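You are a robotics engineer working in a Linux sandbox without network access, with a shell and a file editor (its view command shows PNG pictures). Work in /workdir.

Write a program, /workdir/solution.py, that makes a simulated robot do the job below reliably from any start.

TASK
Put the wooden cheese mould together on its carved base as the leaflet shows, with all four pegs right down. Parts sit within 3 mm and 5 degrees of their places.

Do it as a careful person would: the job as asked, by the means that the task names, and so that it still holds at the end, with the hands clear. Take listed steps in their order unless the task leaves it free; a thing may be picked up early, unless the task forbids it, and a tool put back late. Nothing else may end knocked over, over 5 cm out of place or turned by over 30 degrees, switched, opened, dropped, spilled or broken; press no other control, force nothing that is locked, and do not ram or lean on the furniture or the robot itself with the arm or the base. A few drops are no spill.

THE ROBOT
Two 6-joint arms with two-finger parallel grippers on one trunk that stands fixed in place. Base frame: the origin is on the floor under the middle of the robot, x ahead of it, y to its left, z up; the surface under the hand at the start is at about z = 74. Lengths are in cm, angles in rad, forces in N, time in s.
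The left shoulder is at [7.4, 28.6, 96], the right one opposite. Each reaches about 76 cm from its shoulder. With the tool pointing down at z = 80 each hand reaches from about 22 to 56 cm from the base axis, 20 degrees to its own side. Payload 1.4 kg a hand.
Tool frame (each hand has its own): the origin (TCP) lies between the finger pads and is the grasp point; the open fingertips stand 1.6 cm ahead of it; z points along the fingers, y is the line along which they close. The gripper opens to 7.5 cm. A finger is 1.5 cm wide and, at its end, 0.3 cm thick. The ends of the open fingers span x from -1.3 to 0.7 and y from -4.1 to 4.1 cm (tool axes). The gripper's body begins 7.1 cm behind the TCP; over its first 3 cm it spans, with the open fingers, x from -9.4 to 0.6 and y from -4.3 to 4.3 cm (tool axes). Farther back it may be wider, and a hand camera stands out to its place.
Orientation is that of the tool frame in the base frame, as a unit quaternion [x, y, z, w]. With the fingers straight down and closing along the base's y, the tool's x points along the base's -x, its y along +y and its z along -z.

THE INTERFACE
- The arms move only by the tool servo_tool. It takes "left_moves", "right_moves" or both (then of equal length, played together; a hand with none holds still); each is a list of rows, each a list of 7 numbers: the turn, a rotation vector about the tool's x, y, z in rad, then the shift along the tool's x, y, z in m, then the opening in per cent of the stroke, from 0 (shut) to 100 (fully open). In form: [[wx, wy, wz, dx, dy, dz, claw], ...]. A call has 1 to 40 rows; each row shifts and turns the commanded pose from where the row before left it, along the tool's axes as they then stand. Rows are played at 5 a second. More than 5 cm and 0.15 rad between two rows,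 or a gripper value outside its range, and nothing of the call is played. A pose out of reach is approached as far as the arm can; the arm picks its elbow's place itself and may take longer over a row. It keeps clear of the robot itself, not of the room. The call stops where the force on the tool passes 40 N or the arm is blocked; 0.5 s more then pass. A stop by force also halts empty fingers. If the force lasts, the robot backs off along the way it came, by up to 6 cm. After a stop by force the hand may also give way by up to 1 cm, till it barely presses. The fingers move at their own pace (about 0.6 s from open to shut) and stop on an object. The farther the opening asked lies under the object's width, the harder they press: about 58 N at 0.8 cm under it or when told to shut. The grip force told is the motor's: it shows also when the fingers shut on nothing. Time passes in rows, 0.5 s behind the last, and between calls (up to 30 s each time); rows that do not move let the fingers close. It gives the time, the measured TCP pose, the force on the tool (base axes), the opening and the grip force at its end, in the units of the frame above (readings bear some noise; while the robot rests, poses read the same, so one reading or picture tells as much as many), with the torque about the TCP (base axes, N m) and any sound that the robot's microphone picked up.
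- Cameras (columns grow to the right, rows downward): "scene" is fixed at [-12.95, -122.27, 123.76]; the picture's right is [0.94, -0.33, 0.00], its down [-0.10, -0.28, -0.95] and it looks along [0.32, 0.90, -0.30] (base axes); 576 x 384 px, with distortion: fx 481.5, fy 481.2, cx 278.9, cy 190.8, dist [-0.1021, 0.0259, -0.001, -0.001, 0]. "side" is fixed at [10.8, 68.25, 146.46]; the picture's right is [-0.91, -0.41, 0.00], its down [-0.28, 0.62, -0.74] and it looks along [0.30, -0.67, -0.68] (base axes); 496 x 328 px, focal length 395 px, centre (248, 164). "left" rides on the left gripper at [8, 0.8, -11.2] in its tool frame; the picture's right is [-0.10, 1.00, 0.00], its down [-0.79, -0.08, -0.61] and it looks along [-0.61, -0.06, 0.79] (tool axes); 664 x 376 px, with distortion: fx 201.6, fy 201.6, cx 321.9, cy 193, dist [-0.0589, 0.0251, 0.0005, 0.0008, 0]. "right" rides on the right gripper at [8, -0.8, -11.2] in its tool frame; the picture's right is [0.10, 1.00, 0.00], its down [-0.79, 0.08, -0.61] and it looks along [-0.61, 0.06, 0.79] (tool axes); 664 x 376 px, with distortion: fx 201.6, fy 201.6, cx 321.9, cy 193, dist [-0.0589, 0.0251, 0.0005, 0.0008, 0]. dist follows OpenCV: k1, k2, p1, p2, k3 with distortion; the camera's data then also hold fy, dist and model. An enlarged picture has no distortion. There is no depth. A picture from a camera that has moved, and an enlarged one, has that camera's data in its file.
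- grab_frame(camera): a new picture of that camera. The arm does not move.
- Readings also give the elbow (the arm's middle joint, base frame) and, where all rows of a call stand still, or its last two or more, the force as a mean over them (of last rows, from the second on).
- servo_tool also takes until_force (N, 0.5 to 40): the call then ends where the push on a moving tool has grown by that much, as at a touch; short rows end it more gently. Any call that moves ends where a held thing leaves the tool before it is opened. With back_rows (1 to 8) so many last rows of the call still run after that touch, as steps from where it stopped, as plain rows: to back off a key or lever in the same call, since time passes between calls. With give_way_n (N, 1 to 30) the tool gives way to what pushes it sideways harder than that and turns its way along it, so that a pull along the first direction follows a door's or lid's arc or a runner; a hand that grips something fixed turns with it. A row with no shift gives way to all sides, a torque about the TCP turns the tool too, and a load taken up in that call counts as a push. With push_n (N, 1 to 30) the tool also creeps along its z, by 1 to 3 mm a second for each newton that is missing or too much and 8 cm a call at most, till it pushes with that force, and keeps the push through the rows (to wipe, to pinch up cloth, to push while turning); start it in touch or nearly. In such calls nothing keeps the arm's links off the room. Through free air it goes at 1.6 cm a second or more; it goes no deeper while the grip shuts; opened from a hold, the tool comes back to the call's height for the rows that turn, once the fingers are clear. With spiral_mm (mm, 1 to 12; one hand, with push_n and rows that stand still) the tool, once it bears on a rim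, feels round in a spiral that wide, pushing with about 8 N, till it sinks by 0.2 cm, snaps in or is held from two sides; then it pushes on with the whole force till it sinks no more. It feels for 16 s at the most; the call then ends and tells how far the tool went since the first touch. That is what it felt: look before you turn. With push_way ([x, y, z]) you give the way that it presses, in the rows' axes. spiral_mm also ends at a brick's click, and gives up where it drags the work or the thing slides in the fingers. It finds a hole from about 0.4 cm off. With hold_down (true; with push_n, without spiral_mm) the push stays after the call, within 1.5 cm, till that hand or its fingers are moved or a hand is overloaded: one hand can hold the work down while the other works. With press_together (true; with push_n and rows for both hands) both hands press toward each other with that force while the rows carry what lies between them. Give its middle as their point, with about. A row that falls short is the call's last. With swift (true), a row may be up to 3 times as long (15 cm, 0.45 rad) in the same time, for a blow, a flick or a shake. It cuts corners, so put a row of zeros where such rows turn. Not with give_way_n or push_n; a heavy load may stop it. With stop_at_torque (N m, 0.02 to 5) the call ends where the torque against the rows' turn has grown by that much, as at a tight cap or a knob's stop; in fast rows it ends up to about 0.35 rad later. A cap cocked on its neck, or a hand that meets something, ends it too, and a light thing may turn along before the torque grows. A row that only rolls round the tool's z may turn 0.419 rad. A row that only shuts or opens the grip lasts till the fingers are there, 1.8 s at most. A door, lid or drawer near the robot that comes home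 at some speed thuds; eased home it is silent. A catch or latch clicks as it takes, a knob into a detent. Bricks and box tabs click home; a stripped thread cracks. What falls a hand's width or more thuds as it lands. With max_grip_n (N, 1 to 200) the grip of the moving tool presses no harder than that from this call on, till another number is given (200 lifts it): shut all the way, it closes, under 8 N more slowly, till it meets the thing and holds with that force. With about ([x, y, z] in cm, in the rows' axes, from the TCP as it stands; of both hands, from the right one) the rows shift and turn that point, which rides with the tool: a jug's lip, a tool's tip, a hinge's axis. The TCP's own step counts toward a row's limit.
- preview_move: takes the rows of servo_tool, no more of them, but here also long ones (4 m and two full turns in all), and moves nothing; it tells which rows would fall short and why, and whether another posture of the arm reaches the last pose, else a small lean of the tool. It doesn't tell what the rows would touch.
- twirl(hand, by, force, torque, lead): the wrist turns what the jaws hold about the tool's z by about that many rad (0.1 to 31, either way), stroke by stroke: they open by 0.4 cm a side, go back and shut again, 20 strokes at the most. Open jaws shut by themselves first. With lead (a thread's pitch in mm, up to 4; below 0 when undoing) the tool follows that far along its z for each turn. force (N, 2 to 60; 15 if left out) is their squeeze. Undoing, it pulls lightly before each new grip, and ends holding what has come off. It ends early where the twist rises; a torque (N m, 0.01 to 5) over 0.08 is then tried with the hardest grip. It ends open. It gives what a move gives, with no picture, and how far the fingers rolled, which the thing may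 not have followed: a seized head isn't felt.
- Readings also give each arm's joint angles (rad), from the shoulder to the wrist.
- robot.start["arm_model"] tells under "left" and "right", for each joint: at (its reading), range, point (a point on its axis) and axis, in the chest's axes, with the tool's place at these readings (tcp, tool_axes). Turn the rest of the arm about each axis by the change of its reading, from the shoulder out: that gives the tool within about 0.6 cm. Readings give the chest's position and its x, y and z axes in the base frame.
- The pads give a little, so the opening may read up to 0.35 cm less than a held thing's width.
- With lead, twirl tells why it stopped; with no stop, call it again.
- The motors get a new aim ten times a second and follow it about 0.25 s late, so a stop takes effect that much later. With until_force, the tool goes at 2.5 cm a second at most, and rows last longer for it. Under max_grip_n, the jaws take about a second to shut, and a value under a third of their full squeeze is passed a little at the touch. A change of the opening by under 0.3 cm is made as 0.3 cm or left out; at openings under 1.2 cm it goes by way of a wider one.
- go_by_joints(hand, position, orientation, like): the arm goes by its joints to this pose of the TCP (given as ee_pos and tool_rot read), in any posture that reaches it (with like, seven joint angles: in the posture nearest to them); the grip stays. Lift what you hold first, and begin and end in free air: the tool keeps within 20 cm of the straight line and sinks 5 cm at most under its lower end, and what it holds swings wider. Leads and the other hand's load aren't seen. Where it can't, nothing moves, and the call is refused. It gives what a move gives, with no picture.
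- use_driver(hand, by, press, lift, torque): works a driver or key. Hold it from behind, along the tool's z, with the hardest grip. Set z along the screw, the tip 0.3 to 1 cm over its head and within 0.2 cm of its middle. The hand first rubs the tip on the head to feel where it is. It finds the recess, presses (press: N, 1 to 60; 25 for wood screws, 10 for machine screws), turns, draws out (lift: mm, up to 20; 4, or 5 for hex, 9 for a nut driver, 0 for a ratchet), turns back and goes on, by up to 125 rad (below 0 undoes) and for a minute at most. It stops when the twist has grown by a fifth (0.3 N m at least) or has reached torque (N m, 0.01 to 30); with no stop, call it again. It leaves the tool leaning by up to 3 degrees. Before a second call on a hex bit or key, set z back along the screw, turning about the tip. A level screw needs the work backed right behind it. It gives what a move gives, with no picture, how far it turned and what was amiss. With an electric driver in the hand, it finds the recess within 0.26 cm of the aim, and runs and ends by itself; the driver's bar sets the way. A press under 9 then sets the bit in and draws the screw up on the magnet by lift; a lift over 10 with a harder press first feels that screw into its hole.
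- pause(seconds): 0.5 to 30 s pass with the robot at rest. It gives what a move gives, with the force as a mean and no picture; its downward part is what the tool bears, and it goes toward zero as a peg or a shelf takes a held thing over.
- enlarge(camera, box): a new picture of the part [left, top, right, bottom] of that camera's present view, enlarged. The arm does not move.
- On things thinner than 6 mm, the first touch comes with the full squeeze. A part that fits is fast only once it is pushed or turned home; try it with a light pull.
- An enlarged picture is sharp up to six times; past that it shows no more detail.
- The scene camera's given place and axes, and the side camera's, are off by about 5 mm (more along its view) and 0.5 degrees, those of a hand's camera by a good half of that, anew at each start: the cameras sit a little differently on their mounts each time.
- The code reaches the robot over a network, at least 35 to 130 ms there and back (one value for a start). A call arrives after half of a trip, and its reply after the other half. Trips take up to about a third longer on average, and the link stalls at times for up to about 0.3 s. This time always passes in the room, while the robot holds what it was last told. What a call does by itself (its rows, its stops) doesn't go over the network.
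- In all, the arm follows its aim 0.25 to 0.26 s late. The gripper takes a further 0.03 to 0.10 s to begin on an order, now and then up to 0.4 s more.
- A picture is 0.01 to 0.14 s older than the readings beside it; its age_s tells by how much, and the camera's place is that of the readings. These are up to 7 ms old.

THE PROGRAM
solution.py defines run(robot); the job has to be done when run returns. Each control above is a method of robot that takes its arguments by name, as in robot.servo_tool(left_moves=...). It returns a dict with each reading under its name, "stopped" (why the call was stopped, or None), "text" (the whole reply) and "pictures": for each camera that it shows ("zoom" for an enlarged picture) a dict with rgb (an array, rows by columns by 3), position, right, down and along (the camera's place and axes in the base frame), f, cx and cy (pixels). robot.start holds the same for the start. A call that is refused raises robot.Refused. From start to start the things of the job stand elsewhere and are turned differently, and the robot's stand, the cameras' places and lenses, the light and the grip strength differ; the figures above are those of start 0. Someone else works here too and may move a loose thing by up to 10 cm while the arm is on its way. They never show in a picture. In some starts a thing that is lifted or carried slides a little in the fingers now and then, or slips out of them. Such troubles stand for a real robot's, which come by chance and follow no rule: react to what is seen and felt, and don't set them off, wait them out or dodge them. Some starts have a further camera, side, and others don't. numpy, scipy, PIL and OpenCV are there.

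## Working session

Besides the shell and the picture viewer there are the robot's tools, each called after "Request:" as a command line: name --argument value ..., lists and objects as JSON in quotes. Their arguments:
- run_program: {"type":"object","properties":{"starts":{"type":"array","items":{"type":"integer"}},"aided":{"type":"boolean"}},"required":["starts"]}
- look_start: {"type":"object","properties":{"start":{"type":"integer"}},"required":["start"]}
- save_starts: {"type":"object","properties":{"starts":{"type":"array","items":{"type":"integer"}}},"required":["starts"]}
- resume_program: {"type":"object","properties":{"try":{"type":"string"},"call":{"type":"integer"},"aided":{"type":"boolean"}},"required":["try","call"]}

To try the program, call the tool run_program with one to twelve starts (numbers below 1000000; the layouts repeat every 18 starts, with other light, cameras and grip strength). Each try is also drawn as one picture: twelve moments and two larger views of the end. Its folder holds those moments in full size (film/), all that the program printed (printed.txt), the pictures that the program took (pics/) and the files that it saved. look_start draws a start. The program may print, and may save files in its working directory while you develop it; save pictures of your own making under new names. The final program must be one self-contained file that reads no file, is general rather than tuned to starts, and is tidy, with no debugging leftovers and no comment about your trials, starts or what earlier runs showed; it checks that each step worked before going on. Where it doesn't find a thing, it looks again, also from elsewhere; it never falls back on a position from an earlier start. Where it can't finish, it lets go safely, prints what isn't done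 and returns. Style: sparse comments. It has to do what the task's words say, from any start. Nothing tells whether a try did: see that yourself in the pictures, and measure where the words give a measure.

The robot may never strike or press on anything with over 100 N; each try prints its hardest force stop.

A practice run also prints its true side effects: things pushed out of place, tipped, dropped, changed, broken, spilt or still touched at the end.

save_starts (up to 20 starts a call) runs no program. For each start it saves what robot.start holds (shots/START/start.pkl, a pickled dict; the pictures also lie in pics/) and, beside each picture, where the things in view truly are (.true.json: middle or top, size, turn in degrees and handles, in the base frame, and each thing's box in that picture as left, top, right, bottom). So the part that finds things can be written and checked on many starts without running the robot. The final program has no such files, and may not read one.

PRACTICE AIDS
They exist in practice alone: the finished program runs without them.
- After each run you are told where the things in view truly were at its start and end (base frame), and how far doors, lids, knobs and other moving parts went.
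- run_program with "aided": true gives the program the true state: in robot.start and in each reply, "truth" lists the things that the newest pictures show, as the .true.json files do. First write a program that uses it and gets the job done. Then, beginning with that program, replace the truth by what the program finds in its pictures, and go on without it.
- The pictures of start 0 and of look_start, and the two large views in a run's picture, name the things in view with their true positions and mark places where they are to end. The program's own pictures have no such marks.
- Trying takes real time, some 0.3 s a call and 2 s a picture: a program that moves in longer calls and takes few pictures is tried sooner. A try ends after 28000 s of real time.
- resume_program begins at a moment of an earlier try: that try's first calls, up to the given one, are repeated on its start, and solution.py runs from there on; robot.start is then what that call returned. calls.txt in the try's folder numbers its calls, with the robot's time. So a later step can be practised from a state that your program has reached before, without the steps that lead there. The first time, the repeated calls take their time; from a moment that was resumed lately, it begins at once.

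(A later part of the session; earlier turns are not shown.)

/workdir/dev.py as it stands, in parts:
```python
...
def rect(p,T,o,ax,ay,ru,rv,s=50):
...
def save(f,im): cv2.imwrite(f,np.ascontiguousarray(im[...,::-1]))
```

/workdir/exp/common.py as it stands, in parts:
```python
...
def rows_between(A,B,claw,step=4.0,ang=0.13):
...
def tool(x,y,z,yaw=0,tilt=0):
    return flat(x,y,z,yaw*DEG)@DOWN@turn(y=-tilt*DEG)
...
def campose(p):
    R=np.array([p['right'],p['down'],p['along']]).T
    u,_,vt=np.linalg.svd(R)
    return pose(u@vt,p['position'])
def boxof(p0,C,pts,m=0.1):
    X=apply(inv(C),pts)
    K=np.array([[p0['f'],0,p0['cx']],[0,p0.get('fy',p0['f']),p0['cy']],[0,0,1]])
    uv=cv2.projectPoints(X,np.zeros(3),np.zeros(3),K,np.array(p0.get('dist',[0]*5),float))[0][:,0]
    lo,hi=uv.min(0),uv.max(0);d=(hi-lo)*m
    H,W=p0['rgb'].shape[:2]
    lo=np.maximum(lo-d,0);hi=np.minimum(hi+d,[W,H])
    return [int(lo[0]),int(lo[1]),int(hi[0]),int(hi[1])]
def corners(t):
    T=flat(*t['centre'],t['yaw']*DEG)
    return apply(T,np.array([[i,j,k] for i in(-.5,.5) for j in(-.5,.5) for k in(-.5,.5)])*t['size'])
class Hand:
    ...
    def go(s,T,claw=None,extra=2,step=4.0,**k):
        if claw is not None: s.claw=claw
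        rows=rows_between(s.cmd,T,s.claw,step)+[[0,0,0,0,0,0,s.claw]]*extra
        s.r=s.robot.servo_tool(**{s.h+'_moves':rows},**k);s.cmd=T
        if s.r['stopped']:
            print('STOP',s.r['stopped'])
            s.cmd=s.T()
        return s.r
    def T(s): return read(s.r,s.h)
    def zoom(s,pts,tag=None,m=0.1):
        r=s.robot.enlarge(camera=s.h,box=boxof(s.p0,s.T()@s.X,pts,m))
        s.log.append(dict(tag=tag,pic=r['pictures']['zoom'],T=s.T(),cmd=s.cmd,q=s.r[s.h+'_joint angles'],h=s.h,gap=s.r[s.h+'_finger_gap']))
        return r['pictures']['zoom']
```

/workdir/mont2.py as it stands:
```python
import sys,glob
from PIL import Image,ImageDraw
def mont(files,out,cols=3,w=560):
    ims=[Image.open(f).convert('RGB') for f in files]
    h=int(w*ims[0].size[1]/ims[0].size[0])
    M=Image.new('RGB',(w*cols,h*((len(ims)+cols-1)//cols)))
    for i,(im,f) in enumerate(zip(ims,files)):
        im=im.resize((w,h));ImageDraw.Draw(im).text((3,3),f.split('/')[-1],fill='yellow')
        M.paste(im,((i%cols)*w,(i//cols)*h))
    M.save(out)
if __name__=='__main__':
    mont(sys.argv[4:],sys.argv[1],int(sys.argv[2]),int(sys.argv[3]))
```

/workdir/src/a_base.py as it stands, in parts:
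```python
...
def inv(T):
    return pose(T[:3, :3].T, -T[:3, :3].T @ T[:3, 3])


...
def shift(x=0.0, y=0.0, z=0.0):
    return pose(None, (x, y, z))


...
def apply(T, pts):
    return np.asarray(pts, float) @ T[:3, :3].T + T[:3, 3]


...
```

Request:
run_program --starts '[0]' --aided true

```text
start 0: the program ran to its end; ended at 35 s after 27 calls; force stops 0; side effects: none; picture: runs/006_start0/film.png
truly, at the start (base frame, cm): carved mould base middle [41.7, -7.4, 75.0], turned 173.0 degrees; tenon wall middle [23.1, 23.0, 77.0], turned -56.0 degrees; slotted wall middle [44.5, 29.7, 77.0], turned 178.0 degrees; tenon wall middle [30.8, -44.8, 77.0], turned -21.0 degrees; slotted wall middle [33.1, -26.1, 77.0], turned -121.0 degrees; mould peg middle [21.9, -0.7, 78.0], turned -89.0 degrees; mould peg middle [22.0, -4.7, 78.0], turned -89.0 degrees; mould peg middle [22.1, -8.7, 78.0], turned -89.0 degrees; mould peg middle [22.1, -12.7, 78.0], turned -89.0 degrees; peg block middle [22.0, -6.7, 75.6], turned -89.0 degrees; leaflet middle [67.3, -5.7, 87.3], turned -92.0 degrees
truly, at the end (base frame, cm): carved mould base middle [39.8, 2.0, 75.0], turned -173.0 degrees; tenon wall middle [23.1, 23.0, 77.0], turned -56.0 degrees; slotted wall middle [44.5, 29.7, 77.0], turned 178.0 degrees; tenon wall middle [30.8, -44.8, 77.0], turned -21.0 degrees; slotted wall middle [33.1, -26.1, 77.0], turned -121.0 degrees; mould peg middle [21.9, -0.7, 78.0], turned -89.0 degrees; mould peg middle [22.0, -4.7, 78.0], turned -89.0 degrees; mould peg middle [22.1, -8.7, 78.0], turned -89.0 degrees; mould peg middle [22.1, -12.7, 78.0], turned -89.0 degrees; leaflet middle [67.3, -5.7, 87.3], turned -92.0 degrees; peg block middle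 [22.0, -6.7, 75.6], turned -89.0 degrees
6.0 [45.99, -20.61, 92.27] [-2.9, 0.3, -0.2] [-2.09, -0.05, -0.54] 7.5
8.0 [45.95, -20.65, 92.29] [-1.6, 0.0, -0.9] [-2.16, -0.12, -0.46] 4.5
10.0 [45.97, -20.65, 92.29] [-0.4, 0.7, -1.0] [-0.85, 0.04, -0.11] 1.7
11.9 [45.94, -20.69, 92.31] [-2.3, 0.1, 0.6] [-1.32, -0.17, -0.56] 0.0
13.7 [46.09, -20.55, 80.77] [0.1, 0.0, -0.4] [0.23, -0.26, 0.51] 0.0
STOP stopped in row 15 (right hand): the force on the tool changed by as much as was asked; the commanded pose now lies on the row's line, as far along as the tool got
17.2 [46.49, -20.39, 75.58] [-0.2, 0.4, 3.6] None 0.0
t: 17.2
left_ee_pos: [25.15, 35.15, 96.79]
left_tool_rot: [-0.005, 1.0, 0.004, 0.001]
left_force: [0.8, 0.1, -0.8]
left_ft_torque: [-0.02, 0.01, 0.0]
left_finger_gap: 7.5
left_gripper_force: 0.0
left_joint angles: [-0.211, -0.12, 0.0, 1.986, 1.272, 1.578, -0.201]
left_elbow: [4.91, 29.79, 122.21]
right_ee_pos: [46.49, -20.39, 75.58]
right_tool_rot: [0.001, 1.0, 0.006, 0.012]
right_force: [-0.2, 0.4, 3.6]
right_ft_torque: [0.02, -0.03, -0.01]
right_finger_gap: 0.0
right_gripper_force: 43.9
right_joint angles: [0.208, 0.93, 0.0, 1.381, 0.805, 1.564, 0.209]
right_elbow: [28.7, -25.2, 111.8]
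right joints allow a turn about the tool's z of: [1.92, -2.269]
chest position: [-0.02, -0.01, 96.01]
chest axes: [[1.0, 0.0, 0.0], [0.0, 1.0, 0.0], [0.0, 0.0, 1.0]]
stopped in row 15 (right hand): the force on the tool changed by as much as was asked; the commanded pose now lies on the row's line, as far along as the tool got
18.6 [46.49, -20.39, 75.58] [0.5, 0.4, 0.8] [-0.29, 0.17, 1.16] 0.0
20.4 [46.52, -18.87, 75.77] [-3.3, -1.0, 1.2] [-2.15, -0.85, 0.37] 0.0
22.2 [46.73, -16.95, 75.99] [-2.6, -1.9, 0.6] [-2.74, -1.58, 0.24] 0.0
24.0 [46.91, -15.45, 76.26] [-2.7, -2.8, 2.2] [-2.64, -2.55, 0.68] 0.0
25.8 [47.21, -13.76, 76.37] [-1.7, -2.9, 0.9] [-2.43, -2.83, 1.47] 0.0
27.6 [46.96, -11.74, 76.35] [-2.8, -3.4, 1.1] [-2.13, -2.96, 1.1] 0.0
29.4 [47.13, -9.82, 76.39] [-2.7, -2.9, 1.4] [-1.99, -2.96, 1.28] 0.0
31.2 [47.18, -7.64, 76.36] [-3.0, -4.3, 2.0] [-2.33, -3.62, 1.16] 0.0
33.0 [47.31, -5.54, 76.44] [-3.2, -2.5, 1.4] [-2.67, -3.12, 0.88] 0.0
34.4 [47.17, -5.59, 88.56] [0.5, -0.7, 0.0] None 0.0
```

```bash
cd /workdir; P=runs/006_start0/pics; ls $P | grep png | tr '\n' ' '; python3 - <<'EOF'
from dev import *
log=pickle.load(open('runs/006_start0/log.pkl','rb'))
a=np.vstack([np.hstack([log[0]['pic']['rgb'],log[4]['pic']['rgb']]),np.hstack([log[1]['pic']['rgb'],log[5]['pic']['rgb']])])
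st=pickle.load(open('shots/3/start.pkl','rb'))['pictures']['scene']['rgb'];s2=pickle.load(open('shots/8/start.pkl','rb'))['pictures']['scene']['rgb']
b=np.zeros((384,1328,3),np.uint8);b[:,:576]=st;b[:,664:664+576]=s2
a=np.vstack([a,b]);a=(255*(a/255.)**0.7).astype(np.uint8)
save('v/a.png',a)
for l in log: print(l['gap'],l['pic']['f'],l['pic']['cx'],l['pic']['cy'])
EOF
```

```text
000_left.png 000_right.png 000_scene.png 000_side.png 005_right.png 006_zoom.png 008_right.png 009_zoom.png 011_right.png 012_zoom.png 015_right.png 016_zoom.png 032_scene.png 7.5 201.6 321.9 193.0
7.5 595.8 276.4 191.4
4.5 201.6 321.9 193.0
4.5 595.8 276.4 191.4
1.7 201.6 321.9 193.0
1.7 595.8 276.4 191.4
0.0 201.6 321.9 193.0
0.0 595.8 276.4 191.4
```

View /workdir/v/a.png

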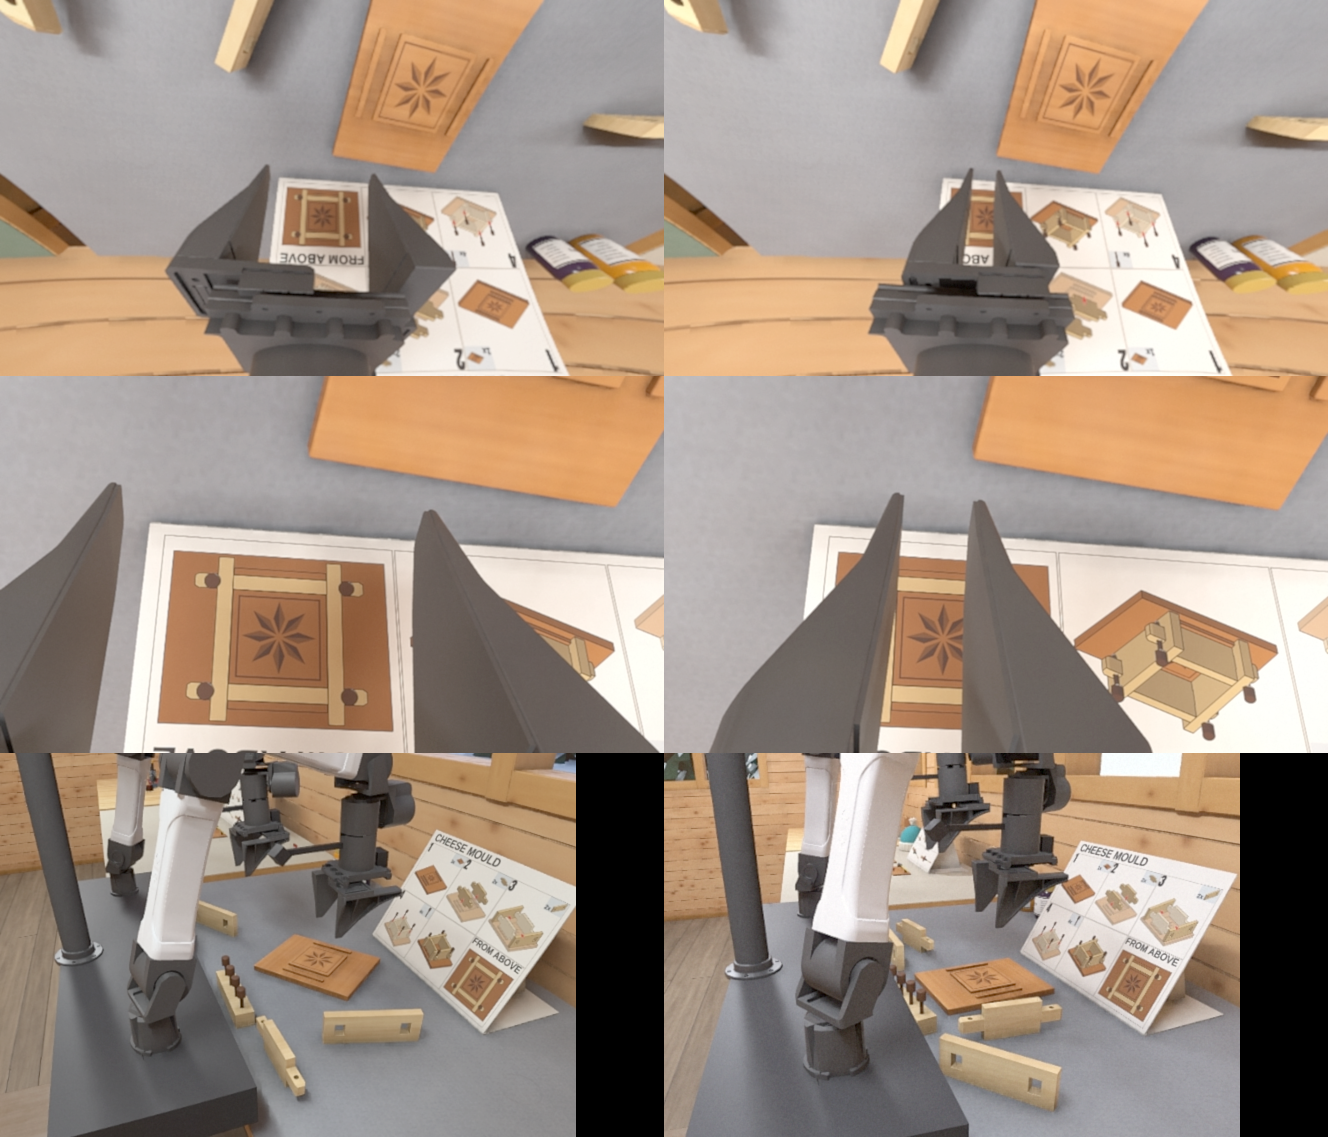

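```bash
cd /workdir; cat >> dev.py <<'EOF'
def start(s): return pickle.load(open(f'/workdir/shots/{s}/start.pkl','rb'))
def ray(p,uv):
    K=np.array([[p['f'],0,p['cx']],[0,p.get('fy',p['f']),p['cy']],[0,0,1]])
    n=cv2.undistortPoints(np.array([[uv]],float),K,np.array(p.get('dist',[0]*5),float))[0,0]
    C=campose(p);d=C[:3,:3]@np.r_[n,1];return C[:3,3],d/np.linalg.norm(d)
def tri(rays):
    A=sum(np.eye(3)-np.outer(d,d) for o,d in rays);b=sum((np.eye(3)-np.outer(d,d))@o for o,d in rays)
    return np.linalg.solve(A,b)
def truth(s):
    th={}
    for f in glob.glob(f'/workdir/shots/{s}/pics/*.true.json'):
        for t in json.load(open(f))['things']: th[(t['name'],tuple(t['centre']))]=t
    return [t for k,t in sorted(th.items())]
EOF
python3 - <<'EOF'
from dev import *
S=lambda s:start(s)['pictures']['scene']
print(tri([ray(S(3),(257,333)),ray(S(0),(286,249)),ray(S(8),(304,370)),ray(S(5),(1156*1.2-1152,(602-320)*1.2))]))
print(tri([ray(S(3),(257,369)),ray(S(0),(286,280))]))
log=pickle.load(open('runs/006_start0/log.pkl','rb'))
for i,pts in ((1,[(116,484-376),(430,511-376)]),(5,[(899-664,493-376),(978-664,501-376)])):
    l=log[i];p=l['pic']
    for uv in pts:
        o,d=ray(p,uv);o=apply(inv(l['T']),o);d=l['T'][:3,:3].T@d
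        print(l['gap'],o,o+d*(1.6-o[2])/d[2])
EOF
```

```text
[ 16.72 -41.14  84.29]
[ 17.1  -40.97  77.52]
7.5 [  7.88  -0.7  -11.07] [ 0.29 -3.86  1.6 ]
7.5 [  7.88  -0.7  -11.07] [0.28 3.92 1.6 ]
1.7 [  7.89  -0.69 -11.05] [ 0.34 -0.95  1.6 ]
1.7 [  7.89  -0.69 -11.05] [0.31 1.01 1.6 ]
```

```bash
cd /workdir; cat > exp/e4.py <<'EOF'
def run(robot):
    R=Hand(robot,'right');L=Hand(robot,'left')
    tr=robot.start['truth'];sc=robot.start['pictures']['scene']
    def sz(pts,tag,m=0.05):
        r=robot.enlarge(camera='scene',box=boxof(sc,campose(sc),pts,m))
        R.log.append(dict(tag=tag,pic=r['pictures']['zoom'],T=R.T(),gap=R.r['right_finger_gap']))
    g=np.array([[x,y,z] for x in(-11,12) for y in(-6,6) for z in(3,-17)])
    L.go(tool(25,40,97,0))
    R.go(tool(35,-25,92,-25));sz(apply(R.T(),g),'g')
    R.go(tool(35,-25,92,65));sz(apply(R.T(),g),'g')
    R.go(tool(35,-25,92,65),22);sz(apply(R.T(),g),'g')
    R.go(tool(35,-25,92,-25),22);sz(apply(R.T(),np.array([[x,y,z] for x in(-4,2) for y in(-1,1) for z in(2,-4)])),'tip')
    R.go(tool(30,-25,95,0),100)
    for t in tr:
        if 'wall' in t['name'] and t['centre'][1]<0: sz(corners(t),t['name'])
    pegs=[t for t in tr if 'peg' in t['name']]
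    P=np.vstack([corners(t) for t in pegs])
    sz(P,'peg')
    for T in (tool(33,10,90,0),tool(31,13,87,0,20),tool(33,19,88,-40,10)):
        L.go(shift(0,0,3)@T);L.go(T);L.zoom(P,'peg',0.02)
    L.go(tool(30,30,95,0))
    t=[t for t in tr if t['name']=='tenon wall' and t['centre'][1]>0][0]
    for T in (tool(43,30,88,-10,10),tool(42,30,88,-10,25),tool(46,32,88,-60,0)):
        L.go(shift(0,0,3)@T);L.go(T);L.zoom(corners(t),'ten',0.02)
    L.go(tool(30,30,95,0))
    t=[t for t in tr if t['name']=='slotted wall' and t['centre'][1]<0][0]
    for T in (tool(50,-27,88,100,10),tool(49,-29,87,100,25),tool(49,-22,88,10,0),tool(47,-24,88,50,10)):
        R.go(shift(0,0,3)@T);R.go(T);R.zoom(corners(t),'slo',0.02)
    pickle.dump(R.log+L.log,open('log.pkl','wb'))
    R.go(tool(30,-30,95,0))
    for x in (24,22,20,19,18,17):
      for yaw in (0,90):
        for c in (100,35):
            rows=rows_between(R.cmd,tool(x,-12,92,yaw),c,30,1)+rows_between(tool(x,-12,92,yaw),tool(x,-12,80,yaw),c,1,1)
            print(x,yaw,c,robot.preview_move(right_moves=rows)['text'][:230])
EOF
cat src/a_base.py exp/common.py exp/e4.py > solution.py
```

```text
(no output)
```

Request:
run_program --starts '[2]' --aided true

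```text
start 2: the program ran to its end; ended at 59 s after 70 calls; force stops 0; side effects: none; picture: runs/007_start2/film.png
truly, at the start (base frame, cm): carved mould base middle [57.3, 6.7, 75.0], turned 6.0 degrees; tenon wall middle [47.2, 29.8, 77.0], turned 80.0 degrees; slotted wall middle [61.6, 24.2, 77.0], turned 67.0 degrees; tenon wall middle [37.6, -24.1, 77.0], turned 103.0 degrees; slotted wall middle [51.0, -22.2, 77.0], turned 100.0 degrees; mould peg middle [36.5, 19.1, 78.0], turned -88.0 degrees; mould peg middle [36.7, 15.1, 78.0], turned -88.0 degrees; mould peg middle [36.8, 11.1, 78.0], turned -88.0 degrees; mould peg middle [36.9, 7.1, 78.0], turned -88.0 degrees; peg block middle [36.7, 13.1, 75.6], turned -88.0 degrees
truly, at the end (base frame, cm): carved mould base middle [57.3, 6.7, 75.0], turned 6.0 degrees; tenon wall middle [47.2, 29.8, 77.0], turned 80.0 degrees; slotted wall middle [61.6, 24.2, 77.0], turned 67.0 degrees; tenon wall middle [37.6, -24.1, 77.0], turned 103.0 degrees; slotted wall middle [51.0, -22.2, 77.0], turned 100.0 degrees; mould peg middle [36.5, 19.1, 78.0], turned -88.0 degrees; mould peg middle [36.7, 15.1, 78.0], turned -88.0 degrees; mould peg middle [36.8, 11.1, 78.0], turned -88.0 degrees; mould peg middle [36.9, 7.1, 78.0], turned -88.0 degrees; peg block middle [36.7, 13.1, 75.6], turned -88.0 degrees
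1.0 cm and 0.0 rad; no clear posture reaches the last pose from here; it does with the tool turned by [-0.192, 0.192, 0.0] rad about th
22 90 35 right hand would fall short: row 13, 14 (row 13: the arm would meet the robot's body; short by 1.0 cm and 0.0 rad; no clear posture reaches the last pose from here; it does with the tool turned by [-0.192, 0.192, 0.0] rad about th
20 0 100 every row is in reach
20 0 35 every row is in reach
20 90 100 right hand would fall short: row 7, 8, 9, 10, 11, 12, 13, 14 (row 7: the arm would meet the robot's body; short by 0.6 cm and 0.0 rad; no clear posture reaches the last pose from here)
20 90 35 right hand would fall short: row 7, 8, 9, 10, 11, 12, 13, 14 (row 7: the arm would meet the robot's body; short by 0.6 cm and 0.0 rad; no clear posture reaches the last pose from here)
19 0 100 every row is in reach
19 0 35 every row is in reach
19 90 100 right hand would fall short: row 7, 8, 9, 10, 11, 12, 13, 14 (row 7: the arm would meet the robot's body; short by 0.6 cm and 0.0 rad; no clear posture reaches the last pose from here)
19 90 35 right hand would fall short: row 7, 8, 9, 10, 11, 12, 13, 14 (row 7: the arm would meet the robot's body; short by 0.6 cm and 0.0 rad; no clear posture reaches the last pose from here)
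18 0 100 every row is in reach
18 0 35 every row is in reach
18 90 100 right hand would fall short: row 7, 8, 9, 10, 11, 12, 13, 14 (row 7: the arm would meet the robot's body; short by 0.6 cm and 0.0 rad; no clear posture reaches the last pose from here)
18 90 35 right hand would fall short: row 7, 8, 9, 10, 11, 12, 13, 14 (row 7: the arm would meet the robot's body; short by 0.6 cm and 0.0 rad; no clear posture reaches the last pose from here)
17 0 100 right hand would fall short: row 6, 7, 8, 9, 10, 11, 12, 13 (row 6: the arm would meet the robot's body; short by 0.5 cm and 0.0 rad; no clear posture reaches the last pose from here)
17 0 35 right hand would fall short: row 6, 7, 8, 9, 10, 11, 12, 13 (row 6: the arm would meet the robot's body; short by 0.5 cm and 0.0 rad; no clear posture reaches the last pose from here)
17 90 100 right hand would fall short: row 7, 8, 9, 10, 11, 12, 13, 14 (row 7: the arm would meet the robot's body; short by 0.6 cm and 0.0 rad; no clear posture reaches the last pose from here)
17 90 35 right hand would fall short: row 7, 8, 9, 10, 11, 12, 13, 14 (row 7: the arm would meet the robot's body; short by 0.6 cm and 0.0 rad; no clear posture reaches the last pose from here)
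```

```bash
cd /workdir; head -6 runs/007_start2/printed.txt | cut -c1-150; P=runs/007_start2/pics;  python3 - <<'EOF'
from dev import *
log=pickle.load(open('runs/007_start2/log.pkl','rb'))
ims=[]
for i,(o,ax,ru) in enumerate((((0,0,0),(-1,0,0),(-13,12)),((0,0,0),(0,1,0),(-8,8)),((0,0,0),(0,1,0),(-8,8)))):
    l=log[i];p=l['pic'];T=inv(campose(p))@l['T']
    ims.append(rect(p,T,o,ax,(0,0,-1),ru,(-4,19),28))
a=np.hstack(ims);save('v/a.png',(255*(a/255.)**0.55).astype(np.uint8))
print([l['tag'] for l in log])
EOF
python3 mont2.py v/b.png 4 420 $(ls $P/*zoom.png | tail -n +4)
```

```text
24 0 100 every row is in reach
24 0 35 every row is in reach
24 90 100 every row is in reach
24 90 35 every row is in reach
22 0 100 every row is in reach
22 0 35 every row is in reach
['g', 'g', 'g', 'tip', 'tenon wall', 'slotted wall', 'peg', 'slo', 'slo', 'slo', 'slo', 'peg', 'peg', 'peg', 'ten', 'ten', 'ten']
```

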